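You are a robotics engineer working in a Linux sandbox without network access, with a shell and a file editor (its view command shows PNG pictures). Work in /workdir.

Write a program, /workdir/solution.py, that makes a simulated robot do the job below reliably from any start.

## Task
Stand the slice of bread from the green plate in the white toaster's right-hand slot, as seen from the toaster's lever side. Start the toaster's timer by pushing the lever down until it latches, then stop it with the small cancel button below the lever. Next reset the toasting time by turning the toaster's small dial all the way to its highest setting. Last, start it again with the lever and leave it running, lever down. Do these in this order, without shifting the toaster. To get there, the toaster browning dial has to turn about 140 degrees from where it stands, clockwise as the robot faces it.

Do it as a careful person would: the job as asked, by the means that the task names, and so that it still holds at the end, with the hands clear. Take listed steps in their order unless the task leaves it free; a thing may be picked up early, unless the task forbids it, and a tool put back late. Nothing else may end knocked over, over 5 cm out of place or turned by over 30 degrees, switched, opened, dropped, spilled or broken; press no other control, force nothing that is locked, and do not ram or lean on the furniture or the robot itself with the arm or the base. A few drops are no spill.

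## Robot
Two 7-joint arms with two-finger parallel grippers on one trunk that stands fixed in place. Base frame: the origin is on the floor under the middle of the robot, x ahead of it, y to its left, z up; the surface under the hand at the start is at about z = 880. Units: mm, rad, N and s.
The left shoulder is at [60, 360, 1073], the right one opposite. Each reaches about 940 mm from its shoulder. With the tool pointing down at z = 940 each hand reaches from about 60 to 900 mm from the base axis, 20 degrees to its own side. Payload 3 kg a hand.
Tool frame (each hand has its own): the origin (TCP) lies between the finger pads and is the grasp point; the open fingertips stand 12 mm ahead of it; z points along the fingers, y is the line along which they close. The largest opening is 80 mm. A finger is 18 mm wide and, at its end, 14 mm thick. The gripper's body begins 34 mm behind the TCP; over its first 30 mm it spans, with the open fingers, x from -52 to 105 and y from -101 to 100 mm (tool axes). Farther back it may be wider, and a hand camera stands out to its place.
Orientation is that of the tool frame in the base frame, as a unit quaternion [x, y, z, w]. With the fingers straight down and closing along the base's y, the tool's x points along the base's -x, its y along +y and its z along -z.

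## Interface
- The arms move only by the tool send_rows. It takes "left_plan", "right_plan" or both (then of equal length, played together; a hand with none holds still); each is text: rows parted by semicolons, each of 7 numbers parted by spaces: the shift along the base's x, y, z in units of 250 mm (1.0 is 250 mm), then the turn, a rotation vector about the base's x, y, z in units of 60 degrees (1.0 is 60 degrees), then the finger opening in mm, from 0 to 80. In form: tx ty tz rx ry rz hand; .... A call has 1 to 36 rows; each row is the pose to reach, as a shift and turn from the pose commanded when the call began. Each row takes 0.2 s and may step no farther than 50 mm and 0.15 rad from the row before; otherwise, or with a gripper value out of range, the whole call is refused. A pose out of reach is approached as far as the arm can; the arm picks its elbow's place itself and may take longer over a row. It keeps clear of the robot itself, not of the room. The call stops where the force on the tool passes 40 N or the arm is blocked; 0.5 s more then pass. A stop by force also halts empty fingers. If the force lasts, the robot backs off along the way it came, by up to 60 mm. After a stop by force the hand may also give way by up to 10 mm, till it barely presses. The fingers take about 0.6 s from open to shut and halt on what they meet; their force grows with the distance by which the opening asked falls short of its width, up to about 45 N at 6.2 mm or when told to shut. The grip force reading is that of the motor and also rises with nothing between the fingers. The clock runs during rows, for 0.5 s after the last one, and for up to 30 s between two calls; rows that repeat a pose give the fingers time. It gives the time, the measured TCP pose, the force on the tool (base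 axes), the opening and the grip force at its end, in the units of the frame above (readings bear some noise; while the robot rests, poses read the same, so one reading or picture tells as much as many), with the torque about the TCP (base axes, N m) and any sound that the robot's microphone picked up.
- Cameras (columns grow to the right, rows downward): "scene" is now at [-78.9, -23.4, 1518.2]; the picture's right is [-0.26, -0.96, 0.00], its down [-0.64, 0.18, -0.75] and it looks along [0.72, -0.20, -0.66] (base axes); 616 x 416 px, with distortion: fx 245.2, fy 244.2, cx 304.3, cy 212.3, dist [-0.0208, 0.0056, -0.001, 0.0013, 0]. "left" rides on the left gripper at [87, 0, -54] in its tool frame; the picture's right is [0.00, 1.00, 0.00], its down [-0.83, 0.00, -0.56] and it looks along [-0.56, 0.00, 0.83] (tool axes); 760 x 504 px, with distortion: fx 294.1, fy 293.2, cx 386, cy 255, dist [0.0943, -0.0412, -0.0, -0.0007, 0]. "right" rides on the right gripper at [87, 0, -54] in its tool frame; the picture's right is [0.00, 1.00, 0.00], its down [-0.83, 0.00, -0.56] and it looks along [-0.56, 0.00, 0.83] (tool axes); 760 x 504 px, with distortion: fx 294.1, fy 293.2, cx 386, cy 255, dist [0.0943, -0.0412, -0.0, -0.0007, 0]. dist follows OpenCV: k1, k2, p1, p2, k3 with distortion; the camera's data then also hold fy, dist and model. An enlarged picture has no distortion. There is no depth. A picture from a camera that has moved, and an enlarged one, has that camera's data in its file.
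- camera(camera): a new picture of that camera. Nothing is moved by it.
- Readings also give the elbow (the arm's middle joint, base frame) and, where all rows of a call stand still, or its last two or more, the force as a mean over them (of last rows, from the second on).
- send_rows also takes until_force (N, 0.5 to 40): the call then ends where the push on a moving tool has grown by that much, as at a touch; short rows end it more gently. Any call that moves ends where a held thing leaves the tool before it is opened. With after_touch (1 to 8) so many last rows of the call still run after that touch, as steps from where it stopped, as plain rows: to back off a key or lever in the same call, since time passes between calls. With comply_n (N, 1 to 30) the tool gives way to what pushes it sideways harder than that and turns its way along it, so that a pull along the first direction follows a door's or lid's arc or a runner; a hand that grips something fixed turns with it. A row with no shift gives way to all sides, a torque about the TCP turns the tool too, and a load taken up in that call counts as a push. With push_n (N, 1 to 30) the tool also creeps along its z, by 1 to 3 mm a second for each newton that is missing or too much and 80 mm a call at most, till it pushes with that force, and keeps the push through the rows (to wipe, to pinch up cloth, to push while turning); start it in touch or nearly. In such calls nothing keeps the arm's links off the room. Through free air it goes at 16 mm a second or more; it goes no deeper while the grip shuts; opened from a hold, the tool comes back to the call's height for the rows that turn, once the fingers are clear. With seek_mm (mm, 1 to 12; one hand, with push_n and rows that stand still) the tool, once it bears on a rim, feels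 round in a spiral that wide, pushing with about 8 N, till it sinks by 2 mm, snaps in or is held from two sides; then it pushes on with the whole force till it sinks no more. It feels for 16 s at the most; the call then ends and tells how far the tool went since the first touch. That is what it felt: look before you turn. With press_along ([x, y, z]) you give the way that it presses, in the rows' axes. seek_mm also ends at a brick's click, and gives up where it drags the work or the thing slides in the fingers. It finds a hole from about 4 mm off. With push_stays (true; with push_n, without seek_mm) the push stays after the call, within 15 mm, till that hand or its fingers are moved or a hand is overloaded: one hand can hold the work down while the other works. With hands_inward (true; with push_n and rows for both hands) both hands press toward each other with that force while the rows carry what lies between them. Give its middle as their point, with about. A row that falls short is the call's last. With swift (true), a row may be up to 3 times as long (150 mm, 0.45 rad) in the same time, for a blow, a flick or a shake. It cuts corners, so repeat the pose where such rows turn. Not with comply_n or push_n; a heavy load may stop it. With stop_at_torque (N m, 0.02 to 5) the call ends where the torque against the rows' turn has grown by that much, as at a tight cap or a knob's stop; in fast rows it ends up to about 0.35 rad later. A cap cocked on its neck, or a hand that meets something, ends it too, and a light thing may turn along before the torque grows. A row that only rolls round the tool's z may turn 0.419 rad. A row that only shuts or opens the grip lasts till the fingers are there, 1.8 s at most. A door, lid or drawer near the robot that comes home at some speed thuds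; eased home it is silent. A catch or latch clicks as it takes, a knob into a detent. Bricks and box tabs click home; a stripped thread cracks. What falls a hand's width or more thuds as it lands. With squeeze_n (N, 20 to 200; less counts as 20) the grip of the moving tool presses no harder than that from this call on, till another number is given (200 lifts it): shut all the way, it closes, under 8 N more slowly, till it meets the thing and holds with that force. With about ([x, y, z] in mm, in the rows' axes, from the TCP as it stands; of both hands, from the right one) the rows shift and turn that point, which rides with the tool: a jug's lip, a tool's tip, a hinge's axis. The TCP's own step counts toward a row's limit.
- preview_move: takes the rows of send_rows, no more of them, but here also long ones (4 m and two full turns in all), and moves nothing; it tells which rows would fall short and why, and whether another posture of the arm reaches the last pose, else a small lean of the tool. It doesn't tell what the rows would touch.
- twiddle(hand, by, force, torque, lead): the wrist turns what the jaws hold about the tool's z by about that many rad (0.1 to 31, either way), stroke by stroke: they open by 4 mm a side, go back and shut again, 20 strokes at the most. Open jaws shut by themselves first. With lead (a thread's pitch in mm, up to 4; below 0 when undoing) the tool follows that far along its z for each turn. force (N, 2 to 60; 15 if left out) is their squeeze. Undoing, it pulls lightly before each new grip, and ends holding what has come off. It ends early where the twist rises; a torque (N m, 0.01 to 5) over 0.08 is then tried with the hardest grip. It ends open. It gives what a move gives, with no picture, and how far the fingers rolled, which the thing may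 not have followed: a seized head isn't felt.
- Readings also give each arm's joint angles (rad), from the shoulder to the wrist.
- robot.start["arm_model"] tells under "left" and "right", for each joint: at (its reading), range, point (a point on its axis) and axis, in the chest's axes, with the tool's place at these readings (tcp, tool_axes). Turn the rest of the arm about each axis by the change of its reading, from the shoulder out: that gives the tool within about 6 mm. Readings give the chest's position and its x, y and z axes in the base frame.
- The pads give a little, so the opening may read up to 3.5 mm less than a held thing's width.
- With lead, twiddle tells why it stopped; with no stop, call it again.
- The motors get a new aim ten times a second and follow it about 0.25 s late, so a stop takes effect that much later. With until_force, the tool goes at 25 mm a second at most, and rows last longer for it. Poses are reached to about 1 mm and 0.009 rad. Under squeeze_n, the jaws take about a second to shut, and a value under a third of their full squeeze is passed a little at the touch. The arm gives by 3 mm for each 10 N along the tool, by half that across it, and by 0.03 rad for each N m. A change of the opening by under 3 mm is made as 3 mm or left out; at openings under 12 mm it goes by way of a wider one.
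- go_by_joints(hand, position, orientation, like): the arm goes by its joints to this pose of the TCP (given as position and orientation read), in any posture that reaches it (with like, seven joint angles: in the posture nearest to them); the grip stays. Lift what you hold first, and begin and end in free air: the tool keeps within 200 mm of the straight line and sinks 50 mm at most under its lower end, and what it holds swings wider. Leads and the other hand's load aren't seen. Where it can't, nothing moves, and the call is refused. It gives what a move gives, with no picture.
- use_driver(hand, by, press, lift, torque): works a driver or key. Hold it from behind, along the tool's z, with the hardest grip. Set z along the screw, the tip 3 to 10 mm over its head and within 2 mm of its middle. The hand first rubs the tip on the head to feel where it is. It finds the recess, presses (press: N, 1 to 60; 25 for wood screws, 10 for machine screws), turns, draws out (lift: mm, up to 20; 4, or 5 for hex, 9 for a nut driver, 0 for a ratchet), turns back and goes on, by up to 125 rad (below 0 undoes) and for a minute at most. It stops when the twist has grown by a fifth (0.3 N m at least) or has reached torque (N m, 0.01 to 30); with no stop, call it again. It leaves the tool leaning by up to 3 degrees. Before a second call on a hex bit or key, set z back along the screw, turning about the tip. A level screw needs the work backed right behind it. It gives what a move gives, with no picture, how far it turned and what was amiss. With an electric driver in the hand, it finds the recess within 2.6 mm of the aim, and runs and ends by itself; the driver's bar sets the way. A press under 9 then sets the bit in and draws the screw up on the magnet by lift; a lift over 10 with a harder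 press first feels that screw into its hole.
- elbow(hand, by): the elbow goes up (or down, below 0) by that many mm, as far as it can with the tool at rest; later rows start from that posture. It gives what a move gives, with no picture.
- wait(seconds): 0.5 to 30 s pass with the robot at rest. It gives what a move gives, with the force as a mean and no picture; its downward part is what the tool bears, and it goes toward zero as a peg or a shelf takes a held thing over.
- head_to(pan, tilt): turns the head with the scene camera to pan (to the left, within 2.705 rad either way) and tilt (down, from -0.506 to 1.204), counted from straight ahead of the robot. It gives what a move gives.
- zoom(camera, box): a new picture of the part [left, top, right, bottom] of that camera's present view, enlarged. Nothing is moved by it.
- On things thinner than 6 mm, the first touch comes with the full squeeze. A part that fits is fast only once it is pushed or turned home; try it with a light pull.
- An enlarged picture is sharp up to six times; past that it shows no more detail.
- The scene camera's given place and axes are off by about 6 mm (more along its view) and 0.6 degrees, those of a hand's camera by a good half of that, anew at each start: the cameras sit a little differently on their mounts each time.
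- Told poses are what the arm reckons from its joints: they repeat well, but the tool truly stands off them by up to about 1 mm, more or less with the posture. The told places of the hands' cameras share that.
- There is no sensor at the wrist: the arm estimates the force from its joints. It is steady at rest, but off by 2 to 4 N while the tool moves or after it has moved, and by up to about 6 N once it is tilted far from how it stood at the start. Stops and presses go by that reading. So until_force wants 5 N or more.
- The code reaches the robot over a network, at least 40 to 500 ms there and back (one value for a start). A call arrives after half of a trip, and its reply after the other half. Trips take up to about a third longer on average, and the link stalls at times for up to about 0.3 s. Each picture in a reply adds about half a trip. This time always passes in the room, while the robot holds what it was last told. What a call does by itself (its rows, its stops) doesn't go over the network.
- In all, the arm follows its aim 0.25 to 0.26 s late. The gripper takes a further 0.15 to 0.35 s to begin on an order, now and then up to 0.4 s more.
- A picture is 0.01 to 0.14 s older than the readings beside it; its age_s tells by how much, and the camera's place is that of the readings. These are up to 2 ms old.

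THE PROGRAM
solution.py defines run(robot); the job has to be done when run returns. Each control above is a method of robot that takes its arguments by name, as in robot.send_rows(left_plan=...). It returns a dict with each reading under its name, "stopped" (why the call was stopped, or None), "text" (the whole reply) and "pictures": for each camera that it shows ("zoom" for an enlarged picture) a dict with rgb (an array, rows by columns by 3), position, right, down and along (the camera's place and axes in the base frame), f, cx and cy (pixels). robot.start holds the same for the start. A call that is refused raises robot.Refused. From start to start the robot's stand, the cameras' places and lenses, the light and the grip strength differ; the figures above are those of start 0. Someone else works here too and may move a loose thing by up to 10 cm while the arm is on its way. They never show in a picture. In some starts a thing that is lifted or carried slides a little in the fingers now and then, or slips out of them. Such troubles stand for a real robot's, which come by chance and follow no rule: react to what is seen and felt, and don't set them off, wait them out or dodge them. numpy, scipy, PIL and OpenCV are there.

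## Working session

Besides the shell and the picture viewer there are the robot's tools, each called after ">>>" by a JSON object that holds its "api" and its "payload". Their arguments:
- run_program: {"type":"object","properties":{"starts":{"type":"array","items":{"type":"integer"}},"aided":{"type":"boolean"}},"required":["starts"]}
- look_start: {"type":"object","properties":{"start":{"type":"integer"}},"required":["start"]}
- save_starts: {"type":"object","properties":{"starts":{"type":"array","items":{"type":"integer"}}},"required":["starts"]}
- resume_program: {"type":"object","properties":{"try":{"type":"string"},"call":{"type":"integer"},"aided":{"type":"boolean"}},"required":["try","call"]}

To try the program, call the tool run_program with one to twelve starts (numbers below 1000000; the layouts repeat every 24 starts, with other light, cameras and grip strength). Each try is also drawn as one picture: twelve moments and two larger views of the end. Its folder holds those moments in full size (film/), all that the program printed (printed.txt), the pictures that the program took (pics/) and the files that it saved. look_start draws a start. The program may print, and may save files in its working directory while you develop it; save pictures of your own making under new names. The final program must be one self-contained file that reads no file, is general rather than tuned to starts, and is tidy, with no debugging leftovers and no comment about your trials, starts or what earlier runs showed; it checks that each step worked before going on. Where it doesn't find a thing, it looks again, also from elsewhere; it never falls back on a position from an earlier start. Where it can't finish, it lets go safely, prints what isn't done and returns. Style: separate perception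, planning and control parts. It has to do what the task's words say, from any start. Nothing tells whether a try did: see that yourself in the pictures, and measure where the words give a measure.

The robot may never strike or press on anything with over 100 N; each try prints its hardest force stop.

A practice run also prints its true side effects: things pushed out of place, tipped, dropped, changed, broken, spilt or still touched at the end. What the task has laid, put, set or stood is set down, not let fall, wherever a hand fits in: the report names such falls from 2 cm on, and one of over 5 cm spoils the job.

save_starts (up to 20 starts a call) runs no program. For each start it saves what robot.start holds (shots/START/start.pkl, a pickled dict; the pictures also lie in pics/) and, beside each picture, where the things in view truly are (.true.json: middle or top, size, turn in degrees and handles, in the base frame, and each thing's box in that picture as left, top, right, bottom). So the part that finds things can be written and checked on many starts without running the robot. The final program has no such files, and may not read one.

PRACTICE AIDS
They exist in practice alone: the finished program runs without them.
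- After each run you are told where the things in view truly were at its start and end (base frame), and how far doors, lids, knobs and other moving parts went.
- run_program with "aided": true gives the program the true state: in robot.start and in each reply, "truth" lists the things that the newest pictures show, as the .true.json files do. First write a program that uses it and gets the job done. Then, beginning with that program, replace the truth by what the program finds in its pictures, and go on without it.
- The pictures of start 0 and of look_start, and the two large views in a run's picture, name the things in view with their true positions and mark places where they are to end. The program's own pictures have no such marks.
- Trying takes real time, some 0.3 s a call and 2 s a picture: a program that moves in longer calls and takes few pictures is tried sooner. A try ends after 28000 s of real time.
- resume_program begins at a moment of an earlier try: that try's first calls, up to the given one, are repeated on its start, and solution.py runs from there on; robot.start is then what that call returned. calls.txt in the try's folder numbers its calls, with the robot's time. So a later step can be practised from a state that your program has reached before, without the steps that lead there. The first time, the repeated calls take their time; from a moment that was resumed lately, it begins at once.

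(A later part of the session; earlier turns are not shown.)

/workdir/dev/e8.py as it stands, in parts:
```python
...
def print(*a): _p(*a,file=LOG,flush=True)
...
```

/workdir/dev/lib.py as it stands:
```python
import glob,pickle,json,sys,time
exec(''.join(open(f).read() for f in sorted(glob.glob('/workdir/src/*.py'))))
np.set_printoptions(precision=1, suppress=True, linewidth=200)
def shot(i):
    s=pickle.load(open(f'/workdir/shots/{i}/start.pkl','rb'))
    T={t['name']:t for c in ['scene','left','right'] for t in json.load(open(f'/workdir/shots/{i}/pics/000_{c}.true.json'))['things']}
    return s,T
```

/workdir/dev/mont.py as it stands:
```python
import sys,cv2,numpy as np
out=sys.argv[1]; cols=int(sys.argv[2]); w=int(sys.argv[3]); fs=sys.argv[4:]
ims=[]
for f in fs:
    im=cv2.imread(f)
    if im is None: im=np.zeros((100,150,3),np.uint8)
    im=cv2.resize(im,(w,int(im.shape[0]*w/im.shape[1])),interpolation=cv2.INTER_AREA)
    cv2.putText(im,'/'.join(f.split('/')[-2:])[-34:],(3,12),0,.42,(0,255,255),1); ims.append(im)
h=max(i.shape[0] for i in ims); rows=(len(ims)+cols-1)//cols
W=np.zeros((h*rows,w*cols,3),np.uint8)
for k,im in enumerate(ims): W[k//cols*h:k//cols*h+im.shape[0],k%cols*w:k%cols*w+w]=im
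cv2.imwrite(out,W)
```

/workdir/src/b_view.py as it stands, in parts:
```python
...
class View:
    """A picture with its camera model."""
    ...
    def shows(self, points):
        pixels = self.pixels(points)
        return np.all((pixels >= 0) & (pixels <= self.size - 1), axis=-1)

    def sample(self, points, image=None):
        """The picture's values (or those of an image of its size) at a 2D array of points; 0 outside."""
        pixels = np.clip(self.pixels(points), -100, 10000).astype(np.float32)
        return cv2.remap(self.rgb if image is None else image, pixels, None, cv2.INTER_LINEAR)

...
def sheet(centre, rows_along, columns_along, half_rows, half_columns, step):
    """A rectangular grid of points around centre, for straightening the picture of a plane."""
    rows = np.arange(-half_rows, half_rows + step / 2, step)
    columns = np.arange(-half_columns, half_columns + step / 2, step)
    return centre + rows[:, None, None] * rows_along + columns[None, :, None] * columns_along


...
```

```bash
cd /workdir && cat dev/e5.py dev/e6.py dev/e7.py dev/t2.py dev/kin.py; ls runs runs/004_start0 runs/005_start0 runs/006_start0 runs/007_start0 runs/008_start0 runs/009_start0
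```

```text
def run(robot):
    b=Bot(robot); b.grip['left']=9
    b.move('left',g=6,hold=4)
    truth(b,cam='left')
    R=rv(Y,-30)*DOWN
    b.move('right',[640,-220,1170],rv(Z,60)*rv(Y,-30)*DOWN)
    b.path('left',[([560,32,1200],R),([840,32,1200],R)],step=25)
    truth(b,cam='left')
    for z in (1160,1110,1100,1095,1090):
        b.move('left',[840,32,z],R,step=8,until_force=6)
        truth(b,cam='left')
    p=b.cam('right'); b.zoom('right',boxat(p,[840,32,1090],100),'i0')
    p=b.cam('left','i1')
    b.move('left',g=30,hold=3)
    truth(b,cam='left')
    b.move('left',[800,32,1160],R)
    truth(b,cam='left')
    p=b.cam('right'); b.zoom('right',boxat(p,[840,32,1090],100),'i2')
    R=rv(Y,-45)*DOWN
    b.move('right',[600,-120,1080],rv(Z,60)*rv(Y,-30)*DOWN)
    b.path('left',[([680,60,1130],R,0),([697,60,1075],R)])
    p=b.cam('right'); b.zoom('right',boxat(p,[700,60,1030],140),'l0')
    for z in (1060,1045,1025,1005,995,990,986,982):
        b.move('left',[697,60,z],R,step=5,until_force=25)
        t=truth(b,'toaster lever',cam='left')
    p=b.cam('right'); b.zoom('right',boxat(p,[700,60,980],140),'l1')
    b.move('left',[690,60,1010],R,step=10)
    truth(b,'toaster lever',cam='left')
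    b.move('left',[640,60,1010],R,step=20)
    p=b.cam('left','l2')
def tt(b):
    T=b.r.camera(camera='right')['truth']
    print('  T',[(t['name'][8:14],t['centre'],t.get('now',t.get('yaw'))) for t in T if t['name'].startswith('toaster')])
def run(robot):
    b=Bot(robot); b.grip['left']=0
    R=rv(Y,-45)*DOWN
    for name,p0,x1 in (('lever',[665,60,964],690),('dial',[680,30,921],700),('face',[685,60,921],710)):
        b.move('left',[660,p0[1],p0[2]],R,step=20)
        b.move('left',p0,R,step=20)
        b.move('left',[x1,p0[1],p0[2]],R,step=1,until_force=5,tag=name)
        tt(b)
        b.move('left',[660,p0[1],p0[2]],R,step=20)
    b.move('left',[680,112,920],R,g=30,step=20)
    for x in (694,696,698,700,701,702,703):
        b.move('left',[x,112,920],R,step=1,until_force=8,tag='btn')
        tt(b)
    p=b.cam('right'); b.zoom('right',boxat(p,[700,60,950],120),'c0')
    b.move('left',[660,112,920],R,step=20)
    tt(b)
    p=b.cam('right','c1')
def tt(b,cam='left'):
    r=b.r.camera(camera=cam); T=r['truth']
    print('  T',[(t['name'][8:14],t['centre'],t.get('now',t.get('yaw'))) for t in T if t['name'] in('toaster','toaster browning dial')])
    return r['pictures'][cam]
def run(robot):
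    b=Bot(robot); b.grip['left']=30
    R0=rv(Y,-44)*DOWN
    c=np.array([701,30,918.]); off=np.array([0,0,2.5])
    def P(phi,back=0): r=rv(X,phi); return c+r.apply(off)-[back,0,0], r*R0
    b.move('left',*P(0,35),g=34,step=20)
    b.save('d0',tt(b))
    b.path('left',[P(-20,35),P(-20,0)],step=6,until_force=6)
    for k in range(6):
        b.move('left',g=19,hold=2)
        b.save(f'g{k}',tt(b))
        b.path('left',[P(a) for a in range(-17,11,3)],tag='turn',stop_at_torque=.4)
        tt(b)
        b.move('left',g=32,hold=2)
        b.path('left',[P(a) for a in range(4,-21,-6)])
    b.path('left',[P(-20,35),P(0,35)],step=6)
    b.save('d1',tt(b))
    p=b.cam('right'); b.zoom('right',boxat(p,[700,60,950],120),'c0')
import sys; sys.path.insert(0,'dev')
from base import *
def L(n,d='runs/004_start0'): return pickle.load(open(f'{d}/{n}.pkl','rb'))
def tri(*obs):
    A=np.zeros((3,3));b=np.zeros(3)
    for pic,uv in obs:
        d=rays(pic,uv)[0]; M=np.eye(3)-np.outer(d,d); A+=M; b+=M@pic['position']
    return np.linalg.solve(A,b)
def rect(pic,o,u,v,w,h,sc):
    jj,ii=np.meshgrid(np.arange(int(w*sc))/sc,np.arange(int(h*sc))/sc)
    P=np.asarray(o,float)+jj[...,None]*np.asarray(u,float)+ii[...,None]*np.asarray(v,float)
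    uv=project(pic,P.reshape(-1,3)).reshape(*jj.shape,2).astype(np.float32)
    return cv2.remap(pic['rgb'],uv[...,0],uv[...,1],cv2.INTER_LINEAR)
def grid(im,sc,x0,dx,y0,dy,st=20):
    im=im.copy()
    for k in range(0,int(im.shape[1]/sc),st): cv2.line(im,(int(k*sc),0),(int(k*sc),im.shape[0]),(0,255,255),1); cv2.putText(im,str(int(x0+dx*k)),(int(k*sc)+1,10),0,.35,(255,255,0))
    for k in range(0,int(im.shape[0]/sc),st): cv2.line(im,(0,int(k*sc)),(im.shape[1],int(k*sc)),(0,255,255),1); cv2.putText(im,str(int(y0+dy*k)),(1,int(k*sc)+10),0,.35,(255,255,0))
    return im
if __name__=='__main__':
    h=L('z_hand1'); p=np.array(h['read']['right_position']); R=Rot.from_quat(h['read']['right_orientation'])
    print({k:v for k,v in h['pic'].items() if k!='rgb'})
    print('cam in tool',R.inv().apply(h['pic']['position']-p))
    a=grid(rect(h['pic'],p+R.apply([-80,0,-160]),R.apply(X),R.apply(Z),200,180,3),3,-80,1,-160,1)
    h=L('z_hand2'); p=np.array(h['read']['right_position']); R=Rot.from_quat(h['read']['right_orientation'])
    b=grid(rect(h['pic'],p+R.apply([0,-120,-160]),R.apply(Y),R.apply(Z),240,180,3),3,-120,1,-160,1)
    t=L('z_top2')['pic']; t1=L('z_top1')['pic']
    c=grid(rect(t,[980,160,1070],-Y,-X,200,300,2),2,160,-1,980,-1)
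    d=grid(rect(t1,[980,160,1070],-Y,-X,200,300,2),2,160,-1,980,-1)
    e=grid(rect(L('front1')['pic'],[717,160,1080],-Y,-Z,200,230,2.6),2.6,160,-1,1080,-1)
    W=np.zeros((1140,1320,3),np.uint8); W[:540,:600]=a; W[:540,600:]=b; W[540:,:400]=c; W[540:,400:800]=d; W[540:540+e.shape[0],800:800+e.shape[1]]=e
    cv2.imwrite('v/a.png',W[...,::-1])
import numpy as np
from scipy.spatial.transform import Rotation as Rot
class Kin:
    def __init__(s,start,h):
        m=start['arm_model'][h]; s.at=np.array(m['at']); s.lim=np.array(m['range'])
        c=np.array(start['chest position']); A=np.array(start['chest axes']).T
        s.pt=np.array(m['point'])@A.T+c; s.ax=np.array(m['axis'])@A.T; s.ax/=np.linalg.norm(s.ax,axis=1)[:,None]
        s.tcp=A@np.array(m['tcp'])+c; s.R=Rot.from_matrix(A@np.array(m['tool_axes']).T).as_matrix()
    def fk(s,q):
        R=np.eye(3); t=np.zeros(3); P=[];A=[]
        for i in range(7):
            P.append(R@s.pt[i]+t); A.append(R@s.ax[i])
            x,y,z=s.ax[i]; K=np.array([[0,-z,y],[z,0,-x],[-y,x,0]]); a=q[i]-s.at[i]
            r=np.eye(3)+np.sin(a)*K+(1-np.cos(a))*K@K
            t=t+R@(s.pt[i]-r@s.pt[i]); R=R@r
        return R@s.tcp+t,R@s.R,np.array(P),np.array(A)
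    def ik(s,p,R,q0,it=80,bias=0.0):
        q=np.array(q0,float); mid=s.lim.mean(1); half=np.ptp(s.lim,axis=1)/2; Rm=R.as_matrix()
        for k in range(it):
            t,r,P,A=s.fk(q)
            e=np.r_[(p-t)/300,Rot.from_matrix(Rm@r.T).as_rotvec()]
            J=np.r_[np.cross(A,t-P).T/300,A.T]
            Ji=J.T@np.linalg.inv(J@J.T+1e-4*np.eye(6))
            dq=Ji@e
            if bias and k<it-10: dq+=(np.eye(7)-Ji@J)@(-bias*((q-mid)/half)**5)
            elif np.abs(e).max()<1e-4: break
            q=np.clip(q+dq*min(1,.3/max(np.abs(dq).max(),1e-9)),s.lim[:,0],s.lim[:,1])
        return q,np.abs(e).max()
    def margin(s,q): return min((q-s.lim[:,0]).min(),(s.lim[:,1]-q).min())
    def sols(s,p,R,n=20,seed=0):
        rng=np.random.default_rng(seed); out=[]
        for k in range(n):
            q0=s.at if k==0 else rng.uniform(s.lim[:,0],s.lim[:,1])
            q,e=s.ik(np.array(p,float),R,q0,bias=.5)
            if e<2e-3 and not any(np.abs(q-o).max()<.4 for o in out): out.append(q)
        return out
runs:
003_start0
004_start0
005_start0
006_start0
007_start0
008_start0
009_start0
010_start1
010_start10
010_start2
010_start3
010_start4
010_start5
010_start6
010_start7
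010_start8
010_start9

runs/004_start0:
calls.txt
film
film.png
front1.pkl
front1.png
front2.pkl
front2.png
hand1.pkl
hand1.png
hand2.pkl
hand2.png
pics
plate1.pkl
plate1.png
printed.txt
side1.pkl
side1.png
side2.pkl
side2.png
solution.py
top1.pkl
top1.png
top2.pkl
top2.png
z_front1.pkl
z_front1.png
z_front2.pkl
z_front2.png
z_hand1.pkl
z_hand1.png
z_hand2.pkl
z_hand2.png
z_plate1.pkl
z_plate1.png
z_side1.pkl
z_side1.png
z_side2.pkl
z_side2.png
z_top1.pkl
z_top1.png
z_top2.pkl
z_top2.png

runs/005_start0:
after.pkl
after.png
calls.txt
film
film.png
pics
printed.txt
s0.pkl
s0.png
solution.py
z0.pkl
z0.png
z1.pkl
z1.png
z2.pkl
z2.png
z3.pkl
z3.png

runs/006_start0:
calls.txt
film
film.png
g0.pkl
g0.png
g1.pkl
g1.png
g2.pkl
g2.png
g3.pkl
g3.png
g4.pkl
g4.png
g5.pkl
g5.png
pics
printed.txt
solution.py

runs/007_start0:
calls.txt
film
film.png
i0.pkl
i0.png
i1.pkl
i1.png
i2.pkl
i2.png
l0.pkl
l0.png
l1.pkl
l1.png
l2.pkl
l2.png
pics
printed.txt
solution.py

runs/008_start0:
c0.pkl
c0.png
c1.pkl
c1.png
calls.txt
film
film.png
pics
printed.txt
solution.py

runs/009_start0:
c0.pkl
c0.png
calls.txt
d0.pkl
d0.png
d1.pkl
d1.png
film
film.png
g0.pkl
g0.png
g1.pkl
g1.png
g2.pkl
g2.png
g3.pkl
g3.png
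g4.pkl
g4.png
g5.pkl
g5.png
pics
printed.txt
solution.py
```

View /workdir/start0/pics/000_scene.png

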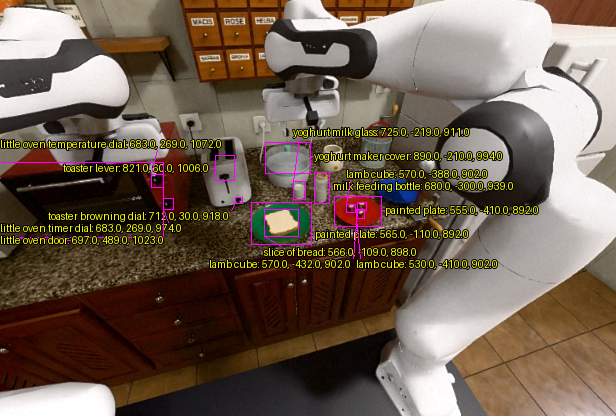

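View /workdir/start0/pics/000_right.png

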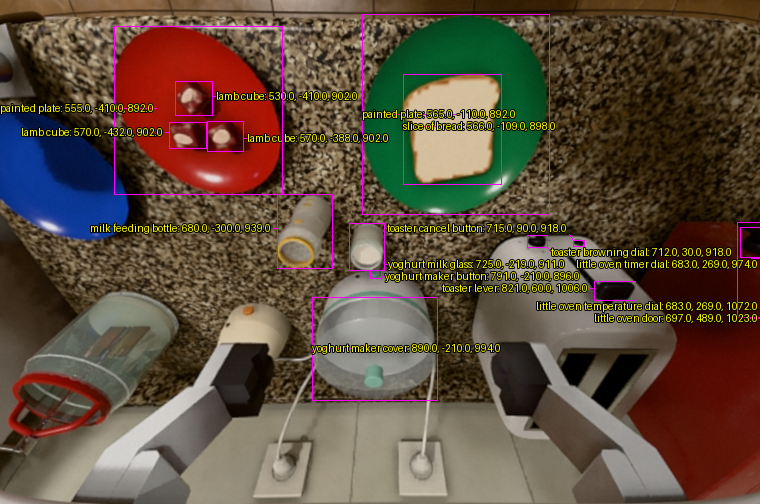

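```bash
cd /workdir/dev && cat > t5.py <<'E'
from lib import *
for i in range(0,40):
    s=pickle.load(open(f'/workdir/shots/{i}/start.pkl','rb'))
    TT=[t for c in ['scene','left','right'] for t in json.load(open(f'/workdir/shots/{i}/pics/000_{c}.true.json'))['things']]
    b=[t for t in TT if t['name']=='slice of bread'][0]
    p=min([t for t in TT if 'plate' in t['name']],key=lambda t:np.linalg.norm(np.array(t['centre'])-b['centre']))
    l=[t for t in TT if t['name']=='toaster lever'][0]
    if i<14: print(i,b['centre'],b.get('yaw'),p['centre'],l['handles'][0],np.array(s['left_position']),np.array(s['right_position']),s['head pan, tilt'],np.array(s['chest position']))
print(b); print(s.keys()); print(s['text'][:300])
E
python t5.py; cd ..; python dev/mont.py v/a.png 5 300 $(for i in $(seq 0 19); do echo shots/$i/pics/000_right.png; done)
```

```text
0 [566.0, -109.0, 898.0] None [565.0, -110.0, 892.0] [702.0, 60.0, 1043.0] [ 467.5  239.7 1224.4] [ 570.7 -192.  1236.2] [-0.267, 0.724] [   0.1   -0.1 1072.9]Traceback (most recent call last):
  File "/workdir/dev/t5.py", line 6, in <module>
    p=min([t for t in TT if 'plate' in t['name']],key=lambda t:np.linalg.norm(np.array(t['centre'])-b['centre']))
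ValueError: min() iterable argument is empty
```

View /workdir/v/a.png

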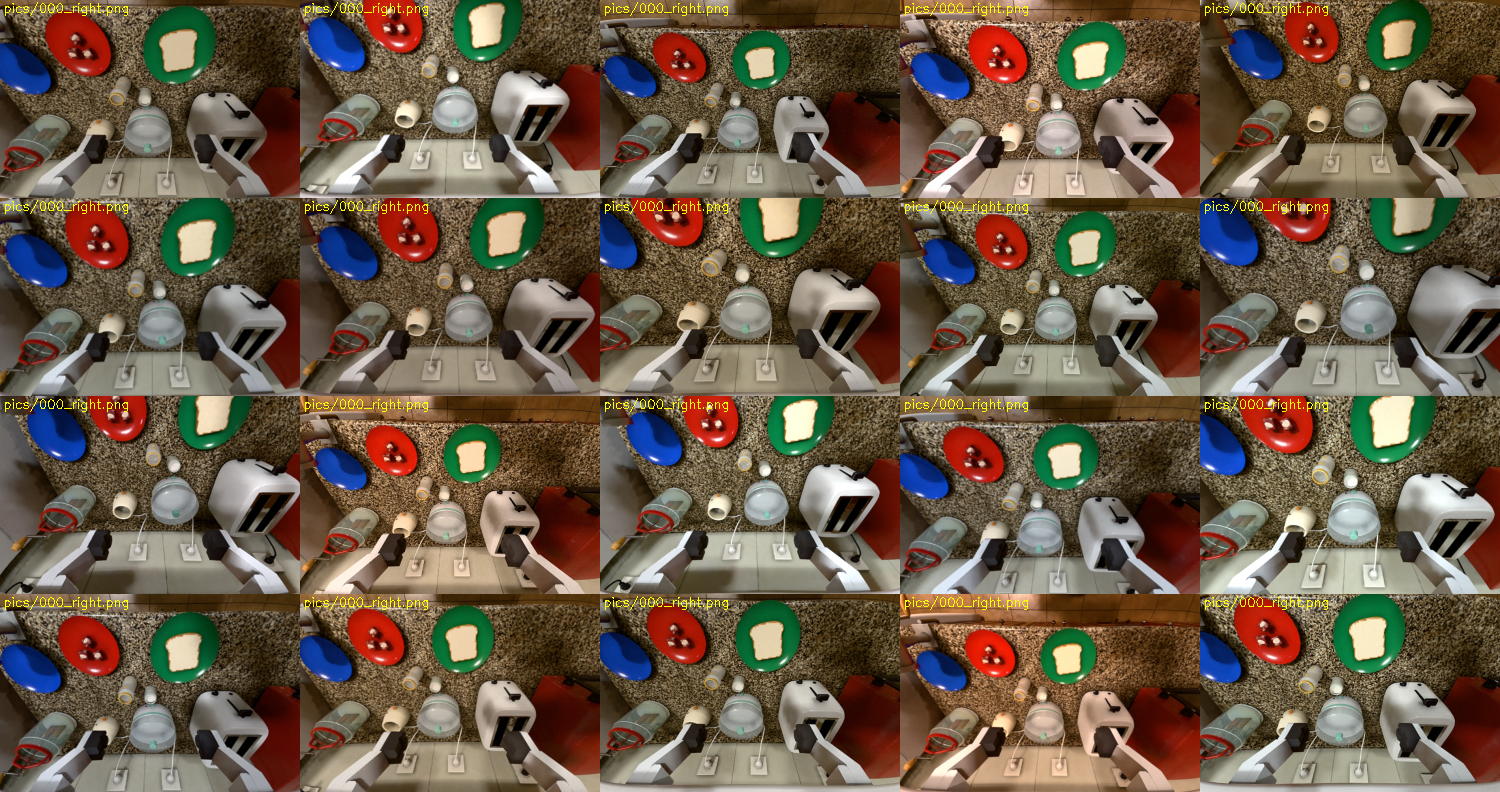

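```bash
cd /workdir && python dev/mont.py v/a.png 3 560 runs/004_start0/top1.png runs/004_start0/front1.png runs/004_start0/front2.png runs/009_start0/d0.png runs/009_start0/g2.png runs/007_start0/l2.png runs/007_start0/i1.png runs/007_start0/i0.png runs/007_start0/i2.png; python - <<'E'
import pickle,numpy as np
from scipy.spatial.transform import Rotation as R
for f in '004_start0/top1 004_start0/front1 004_start0/front2 009_start0/d0 009_start0/g2 007_start0/l2 007_start0/i1 007_start0/i0 005_start0/after 005_start0/s0'.split():
    d=pickle.load(open(f'runs/{f}.pkl','rb')); r=d['read']
    print(f,r['left_position'],np.round(R.from_quat(r['left_orientation']).apply([0,0,1]),2),r['left_grip_width'],r['right_position'],np.round(d['pic']['position']))
E
```

```text
004_start0/top1 [467.5, 239.7, 1224.4] [ 0.  0. -1.] 80.0 [719.8, 34.1, 1180.4] [ 619.   33. 1166.]
004_start0/front1 [467.3, 239.4, 1224.3] [ 0.  0. -1.] 80.0 [629.8, 60.6, 990.0] [529.  59. 976.]
004_start0/front2 [467.6, 239.6, 1224.2] [ 0.  0. -1.] 80.0 [620.2, -50.0, 1060.3] [ 544. -116. 1081.]
009_start0/d0 [666.3, 30.7, 919.9] [ 0.7  -0.   -0.71] 34.1 [600.3, -120.2, 1079.9] [567.  30. 897.]
009_start0/g2 [700.7, 31.1, 920.1] [ 0.7  -0.25 -0.67] 23.2 [600.2, -120.0, 1080.0] [601.  23. 899.]
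007_start0/l2 [639.8, 60.0, 1010.8] [ 0.71 -0.   -0.71] 0.0 [600.2, -120.2, 1079.9] [540.  59. 987.]
007_start0/i1 [839.8, 31.5, 1090.3] [ 0.5  -0.   -0.86] 5.9 [640.4, -219.8, 1170.1] [ 738.   31. 1093.]
007_start0/i0 [839.8, 31.5, 1090.3] [ 0.5  -0.   -0.86] 5.9 [640.4, -219.8, 1170.1] [ 588. -309. 1174.]
005_start0/after [336.0, -109.0, 924.9] [ 0.95 -0.31  0.  ] 40.0 [551.7, -112.1, 1077.4] [ 466. -128. 1131.]
005_start0/s0 [335.8, -109.0, 925.0] [ 0.95 -0.31  0.  ] 40.0 [636.0, -96.4, 911.0] [312. -11. 925.]
```

View /workdir/v/a.png

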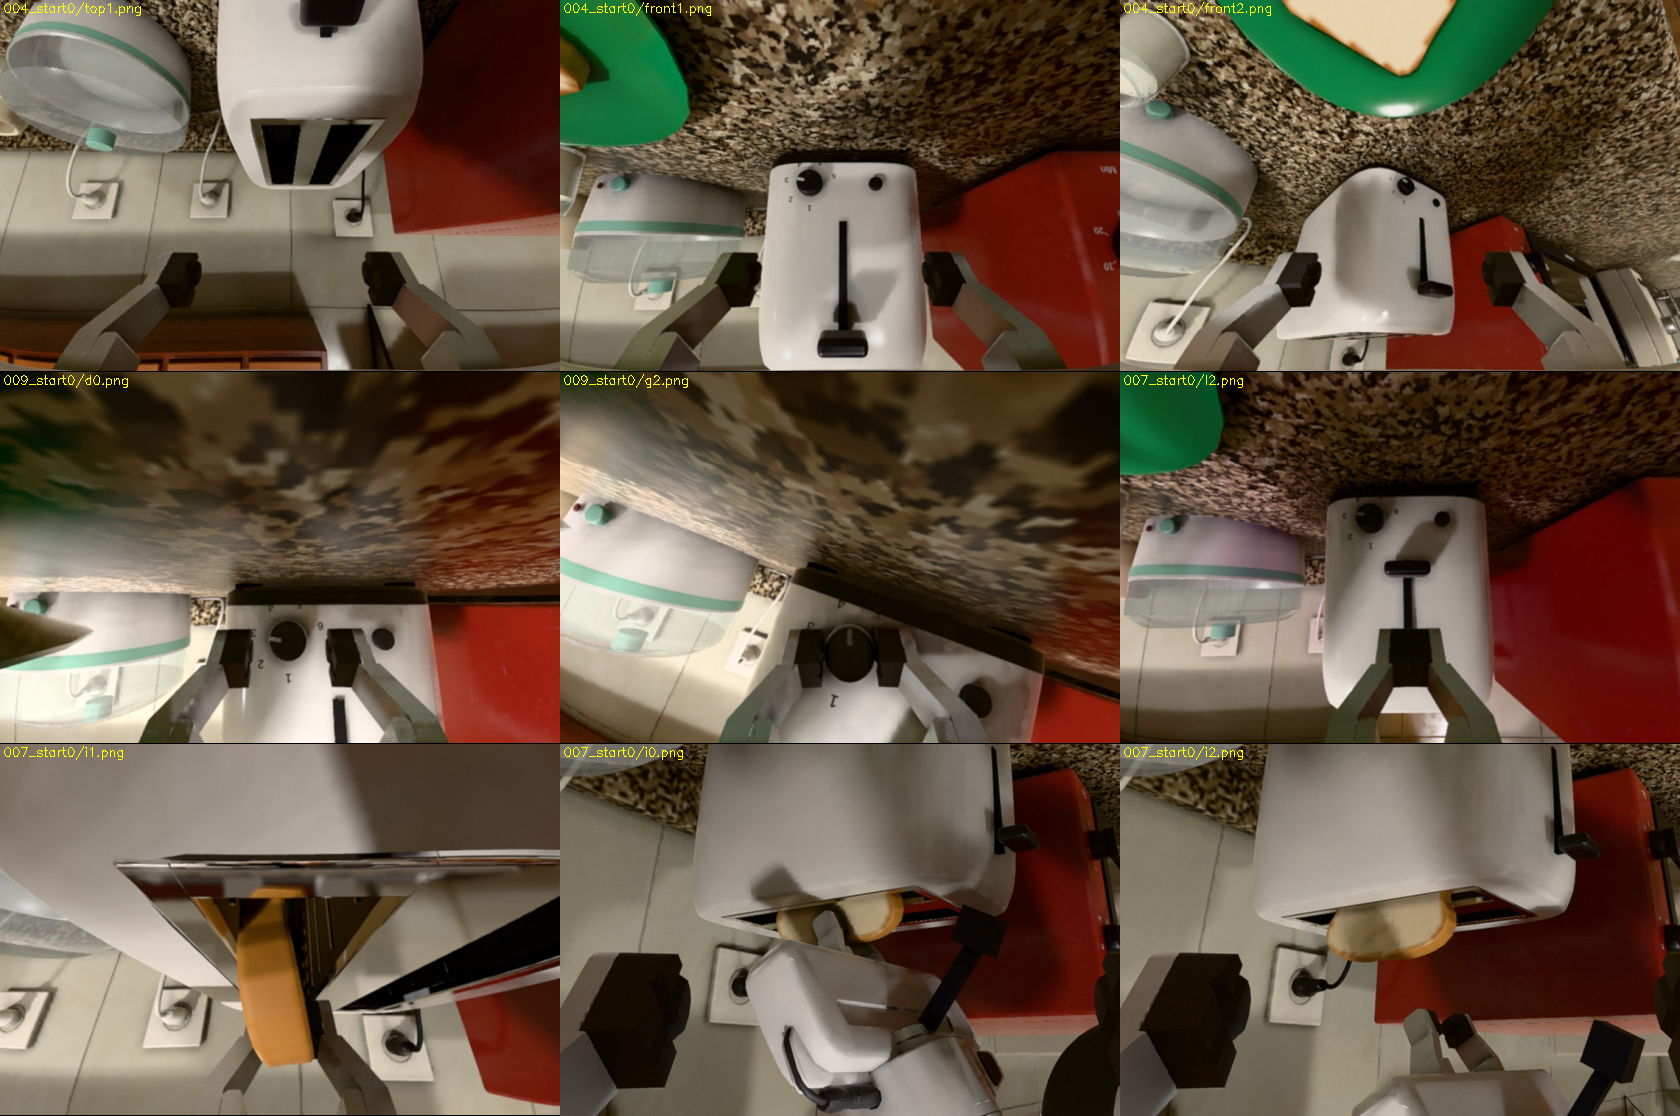

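```bash
cd /workdir && python dev/mont.py v/a.png 3 520 runs/005_start0/after.png runs/005_start0/s0.png runs/005_start0/z3.png runs/006_start0/g0.png runs/006_start0/g1.png runs/006_start0/g2.png runs/006_start0/g3.png runs/006_start0/g4.png runs/006_start0/g5.png; ls runs/010_start3/pics; cat runs/010_start3/log.txt | cut -c1-250 | tail -32
```

```text
000_left.json
000_left.png
000_right.json
000_right.png
000_scene.json
000_scene.png
002_right.json
002_right.png
008_right.json
008_right.png
010_right.json
010_right.png
016_right.json
016_right.png
021_left.json
021_left.png
024_left.json
024_left.png
027_left.json
027_left.png
029_left.json
029_left.png
031_left.json
031_left.png
034_left.json
034_left.png
037_left.json
037_left.png
 right t 1.8 p [ 625.2 -108.6 1097.9] cmd [ 626. -109. 1098.] rerr 0.3 F [0.2, 0.7, -0.1] T [-0.05, -0.12, 0.23] w 24.2 0.1 stop None []
TRUTH slice of bread [{'centre': [566.0, -109.0, 898.0], 'corners': [[512.0, -68.0, 901.0], [526.0, -165.0, 898.0], [626.0, -143.0, 902.0], [608.0, -55.0, 894.0]], 'top_z': 904.0}] [([565.0, -110.0, 892.0], 90.0)]
 left t 4.2 p [ 400.2  149.5 1150.5] cmd [ 400.  150. 1150.] rerr 0.2 F [0.4, 0.3, 0.9] T [0.05, 0.21, 0.05] w 80.0 0.2 stop None []
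joints left t 8.2 p [ 395.5  -79.5 1050. ] cmd [ 396.  -79. 1050.] rerr 0.1 F [-1.7, 2.7, -2.6] T [0.3, -0.31, -0.14] w 80.0 0.2 stop None []
[0.993, -0.019, 0.154, 2.532, -2.203, 1.161, 1.08]
 left t 9.6 p [ 365.7 -109.3  924.8] cmd [ 366. -109.  925.] rerr 0.2 F [-1.9, 3.5, -3.8] T [0.33, -0.52, -0.11] w 40.0 0.0 stop None []
 right t 11.2 p [635.6 -96.9 940.8] cmd [635.9 -96.7 941. ] rerr 0.2 F [-1.3, 1.5, -0.7] T [-0.11, -0.19, 0.26] w 24.2 0.1 stop None []
TRUTH slice of bread [{'centre': [566.0, -109.0, 898.0], 'corners': [[512.0, -68.0, 901.0], [526.0, -165.0, 898.0], [626.0, -143.0, 902.0], [608.0, -55.0, 894.0]], 'top_z': 904.0}] [([565.0, -110.0, 892.0], 90.0)]
 right t 12.2 p [635.7 -96.6 941.1] cmd [635.9 -96.7 941. ] rerr 0.3 F [-0.4, 1.8, -1.2] T [-0.16, -0.05, 0.19] w 24.2 0.0 stop None []
TRUTH slice of bread [{'centre': [566.0, -109.0, 898.0], 'corners': [[512.0, -68.0, 901.0], [526.0, -165.0, 898.0], [626.0, -143.0, 902.0], [608.0, -55.0, 894.0]], 'top_z': 904.0}] [([565.0, -110.0, 892.0], 90.0)]
 right t 14.3 p [636.3 -96.9 911.5] cmd [635.9 -96.7 911. ] rerr 0.3 F [0.2, 1.5, 0.5] T [-0.21, -0.09, 0.32] w 24.2 0.2 stop None []
 right t 19.5 p [ 547.5 -112.5  907.3] cmd [ 547.3 -112.3  907. ] rerr 0.3 F [0.3, 0.8, -0.6] T [0.04, -0.07, 0.16] w 24.2 0.1 stop None []
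 right t 21.9 p [ 519.2 -199.5 1127.9] cmd [ 520. -199. 1128.] rerr 0.3 F [0.8, 1.5, -1.4] T [-0.2, 0.01, 0.11] w 24.2 0.0 stop None []
TRUTH slice of bread [{'centre': [486.0, -124.0, 906.0], 'corners': [[433.0, -82.0, 910.0], [446.0, -179.0, 913.0], [545.0, -157.0, 902.0], [528.0, -70.0, 901.0]], 'top_z': 919.0}] [([565.0, -110.0, 892.0], 90.0)]
 left t 23.1 p [ 400.4 -120.1  917.3] cmd [ 400.5 -120.   916.9] rerr 0.3 F [-2.2, 3.2, -3.4] T [0.28, -0.4, -0.06] w 40.0 0.1 stop None []
 left t 25.3 p [ 438.3 -132.6  911.6] cmd [ 438.2 -132.4  912. ] rerr 0.2 F [-2.7, 2.7, -2.6] T [0.28, -0.39, -0.02] w 40.0 0.0 stop None []
 left t 27.1 p [ 438.1 -132.7  911.7] cmd [ 438.2 -132.4  912. ] rerr 0.2 F [-2.9, 2.4, -2.2] T [0.28, -0.37, 0.01] w 5.5 3.6 stop None []
TRUTH slice of bread [{'centre': [486.0, -124.0, 906.0], 'corners': [[433.0, -81.0, 911.0], [447.0, -179.0, 913.0], [545.0, -157.0, 902.0], [528.0, -70.0, 901.0]], 'top_z': 920.0}] [([565.0, -110.0, 892.0], 90.0)]
 right t 28.8 p [ 616.4 -309.6 1177.8] cmd [ 616. -309. 1178.] rerr 0.2 F [-0.5, 1.7, -1.2] T [-0.13, -0.05, 0.22] w 24.2 0.1 stop None []
 left t 29.4 p [ 438.8 -132.6  920.3] cmd [ 540.6 -114.4 1018.8] rerr 78.2 F [-1.8, 2.0, -3.3] T [0.2, -0.45, -0.11] w 5.1 2.8 stop stopped in row 1 (left hand): the held thing left the tool; the commanded pose is now the measured one ['stopped in ro
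TRUTH slice of bread [{'centre': [486.0, -124.0, 907.0], 'corners': [[433.0, -82.0, 914.0], [448.0, -179.0, 918.0], [545.0, -157.0, 901.0], [527.0, -70.0, 901.0]], 'top_z': 927.0}] [([565.0, -110.0, 892.0], 90.0)]
 left t 33.4 p [ 585.9 -108.9 1099.8] cmd [ 586. -109. 1100.] rerr 0.4 F [-2.4, 1.2, -1.9] T [0.08, -0.43, -0.08] w 4.9 2.6 stop None []
TRUTH slice of bread [{'centre': [586.0, -112.0, 1049.0], 'corners': [[531.0, -105.0, 1084.0], [531.0, -116.0, 1085.0], [640.0, -116.0, 1080.0], [640.0, -104.0, 1087.0]], 'top_z': 1110.0}] [([565.0, -110.0, 892.0], 90.0)]
 left t 35.6 p [ 641.8   -0.1 1189. ] cmd [ 642.    0. 1190.] rerr 0.2 F [-2.4, -0.2, -1.1] T [0.17, -0.23, 0.08] w 4.9 2.3 stop None []
TRUTH slice of bread [{'centre': [642.0, -4.0, 1138.0], 'corners': [[587.0, 3.0, 1174.0], [587.0, -8.0, 1175.0], [690.0, -13.0, 1093.0], [696.0, 5.0, 1177.0]], 'top_z': 1200.0}] [([555.0, -410.0, 892.0], 90.0)]
 left t 38.2 p [ 832.1   32.  1194.2] cmd [ 832.   32. 1195.] rerr 0.1 F [-1.1, 0.5, -2.1] T [0.11, -0.2, 0.08] w 4.9 2.3 stop None []
TRUTH slice of bread [{'centre': [833.0, 32.0, 1143.0], 'corners': [[777.0, 37.0, 1179.0], [777.0, 25.0, 1179.0], [886.0, 27.0, 1182.0], [886.0, 38.0, 1175.0]], 'top_z': 1205.0}] []
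 left t 40.8 p [ 831.9   31.9 1105. ] cmd [ 832.   32. 1105.] rerr 0.2 F [-2.4, 1.6, -1.1] T [0.05, -0.31, -0.01] w 4.9 2.1 stop None []
TRUTH slice of bread [{'centre': [833.0, 31.0, 1056.0], 'corners': [[777.0, 36.0, 1092.0], [777.0, 25.0, 1092.0], [887.0, 27.0, 1087.0], [886.0, 38.0, 1087.0]], 'top_z': 1115.0}] []
 left t 42.8 p [ 831.9   31.9 1104.8] cmd [ 832.   32. 1105.] rerr 0.2 F [-2.5, 1.7, -1.1] T [0.05, -0.32, -0.02] w 29.9 0.0 stop None []
 left t 44.0 p [ 792.3   32.6 1160.1] cmd [ 792.   32. 1160.] rerr 0.2 F [-1.8, 1.6, -0.8] T [0.05, -0.27, -0.06] w 29.9 0.1 stop None []
TRUTH slice of bread [{'centre': [834.0, 31.0, 1055.0], 'corners': [[780.0, 37.0, 1085.0], [780.0, 26.0, 1085.0], [888.0, 26.0, 1085.0], [888.0, 37.0, 1085.0]], 'top_z': 1113.0}] [([555.0, -410.0, 892.0], 90.0)]
```

View /workdir/v/a.png

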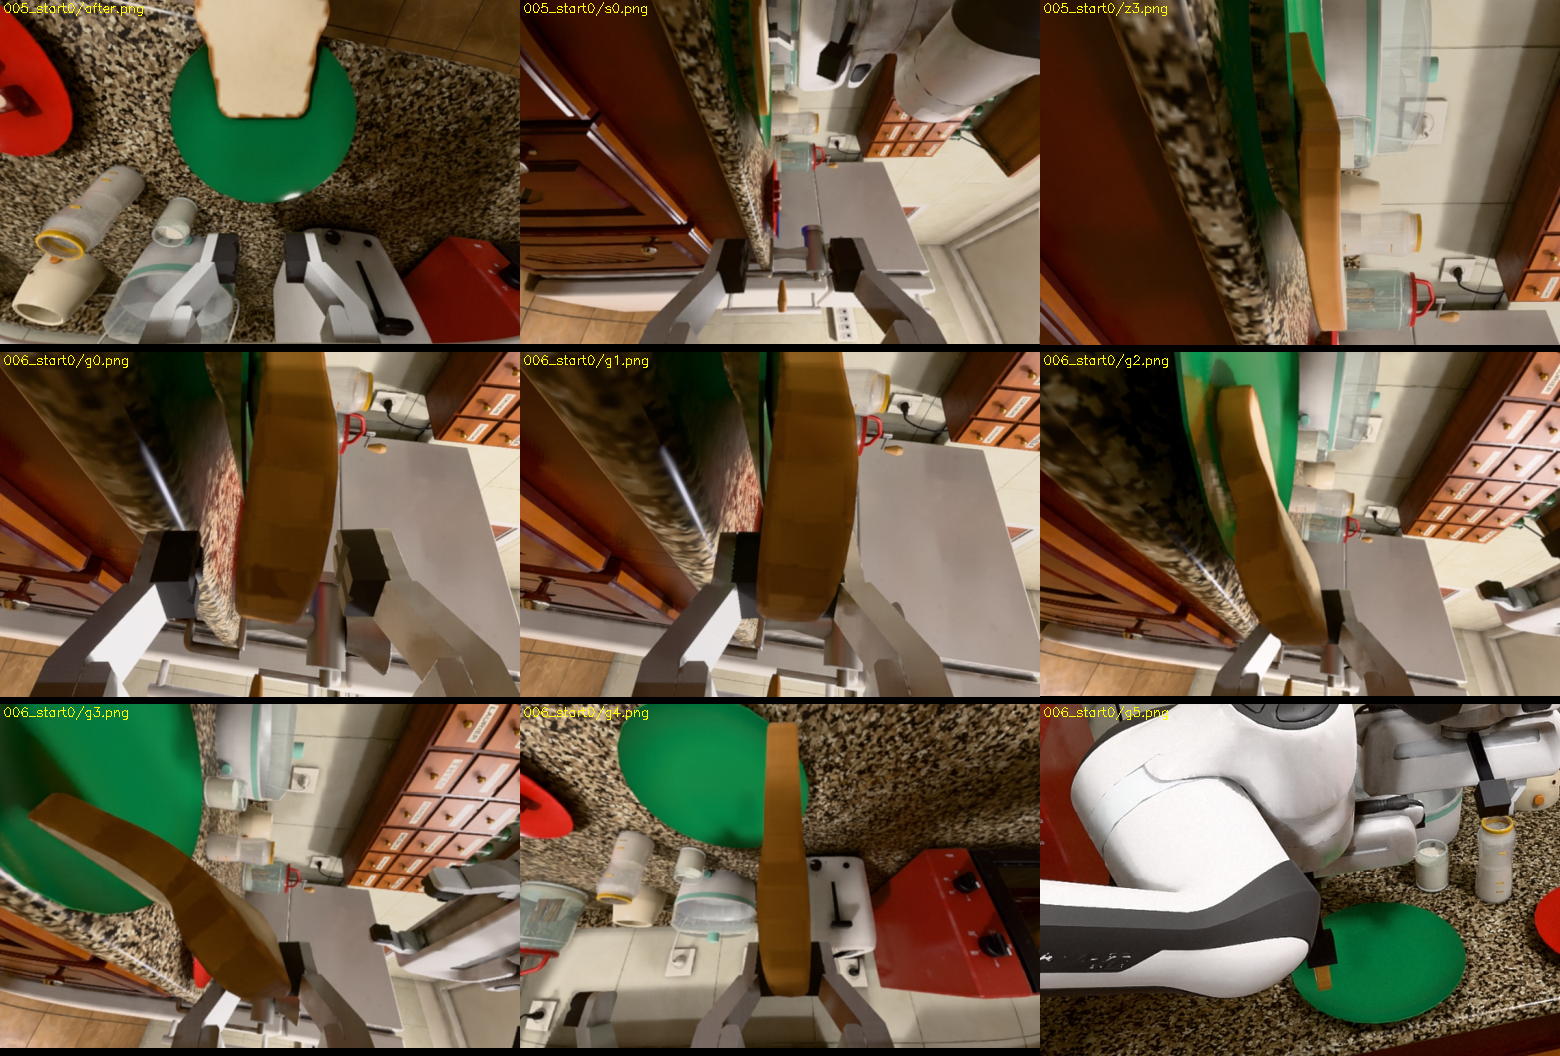

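```bash
cd /workdir/dev && cat > t6.py <<'E'
from lib import *
np.set_printoptions(precision=2)
for cam in ('right','scene'):
  rows=[]
  for i in range(40):
    s,T=shot(i); v=View(s['pictures'][cam]); c=np.array(T['slice of bread']['centre']); l=np.array(T['toaster lever']['handles'][0])
    def col(p,h,f=np.median):
        S=sheet(np.array(p,float),X,Y,h,h,2); ok=v.shows(S)
        return f(v.sample(S)[ok],axis=0) if ok.any() else np.full(3,np.nan)
    g=col([c[0]+40,c[1]+190,880],50,np.mean)
    r=dict(gran=g,crumb=col(c+[10,0,6],20),plate=col(c+[80,0,0],8),toast=col(l+[45,0,27],6),floor=col([c[0]-135,c[1],880],6))
    rows.append(r)
  for k in rows[0]:
    A=np.array([r[k] for r in rows]); G=np.array([r['gran'] for r in rows]); N=A/G
    print(cam,k,'R',np.nanpercentile(A[:,0],[0,50,100]),'g/r',np.nanpercentile(A[:,1]/A[:,0],[0,50,100]),'b/r',np.nanpercentile(A[:,2]/A[:,0],[0,50,100]),'| rel R',np.nanpercentile(N[:,0],[0,50,100]),'g/r',np.nanpercentile(N[:,1]/N[:,0],[0,50,100]),'b/r',np.nanpercentile(N[:,2]/N[:,0],[0,50,100]))
E
python t6.py 2>&1 | grep -v Warn
```

```text
right gran R [ 60.62  80.15 131.03] g/r [0.69 0.79 0.85] b/r [0.27 0.47 0.61] | rel R [1. 1. 1.] g/r [1. 1. 1.] b/r [1. 1. 1.]
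right crumb R [179.63 237.67 255.  ] g/r [0.85 0.91 1.  ] b/r [0.64 0.76 0.88] | rel R [1.95 3.02 4.05] g/r [1.09 1.15 1.35] b/r [1.27 1.64 2.6 ]
right plate R [ 6.11 17.11 27.36] g/r [ 4.62  7.15 18.  ] b/r [2.32 3.76 9.63] | rel R [0.08 0.2  0.4 ] g/r [ 6.06  9.24 23.61] b/r [ 5.7   8.65 21.33]
right toast R [ 56.36 159.21 240.3 ] g/r [0.79 0.94 1.01] b/r [0.67 0.89 1.  ] | rel R [0.48 1.91 3.43] g/r [1.08 1.19 1.32] b/r [1.46 1.94 3.18]
right floor R [ 44.88  60.14 101.26] g/r [0.42 0.61 0.66] b/r [0.03 0.08 0.27] | rel R [0.56 0.69 0.83] g/r [0.52 0.77 0.81] b/r [0.05 0.17 0.44]
scene gran R [ 48.78  79.11 110.74] g/r [0.72 0.79 0.87] b/r [0.32 0.48 0.61] | rel R [1. 1. 1.] g/r [1. 1. 1.] b/r [1. 1. 1.]
scene crumb R [179.48 232.21 254.93] g/r [0.85 0.9  1.  ] b/r [0.67 0.74 0.86] | rel R [2.12 2.95 3.72] g/r [1.1  1.14 1.3 ] b/r [1.31 1.58 2.37]
scene plate R [  3.35  13.14 102.59] g/r [ 1.16  8.91 28.97] b/r [ 0.61  4.39 15.4 ] | rel R [0.05 0.15 1.33] g/r [ 1.59 11.31 34.39] b/r [ 1.59 10.22 32.48]
scene toast R [ 98.51 152.01 225.3 ] g/r [0.83 0.94 1.04] b/r [0.67 0.89 1.04] | rel R [1.12 1.81 3.38] g/r [1.1  1.19 1.31] b/r [1.41 1.84 2.94]
scene floor R [34.91 50.33 97.1 ] g/r [0.11 0.19 0.82] b/r [0.   0.01 0.52] | rel R [0.47 0.66 1.29] g/r [0.14 0.24 1.04] b/r [0.   0.02 1.21]
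```

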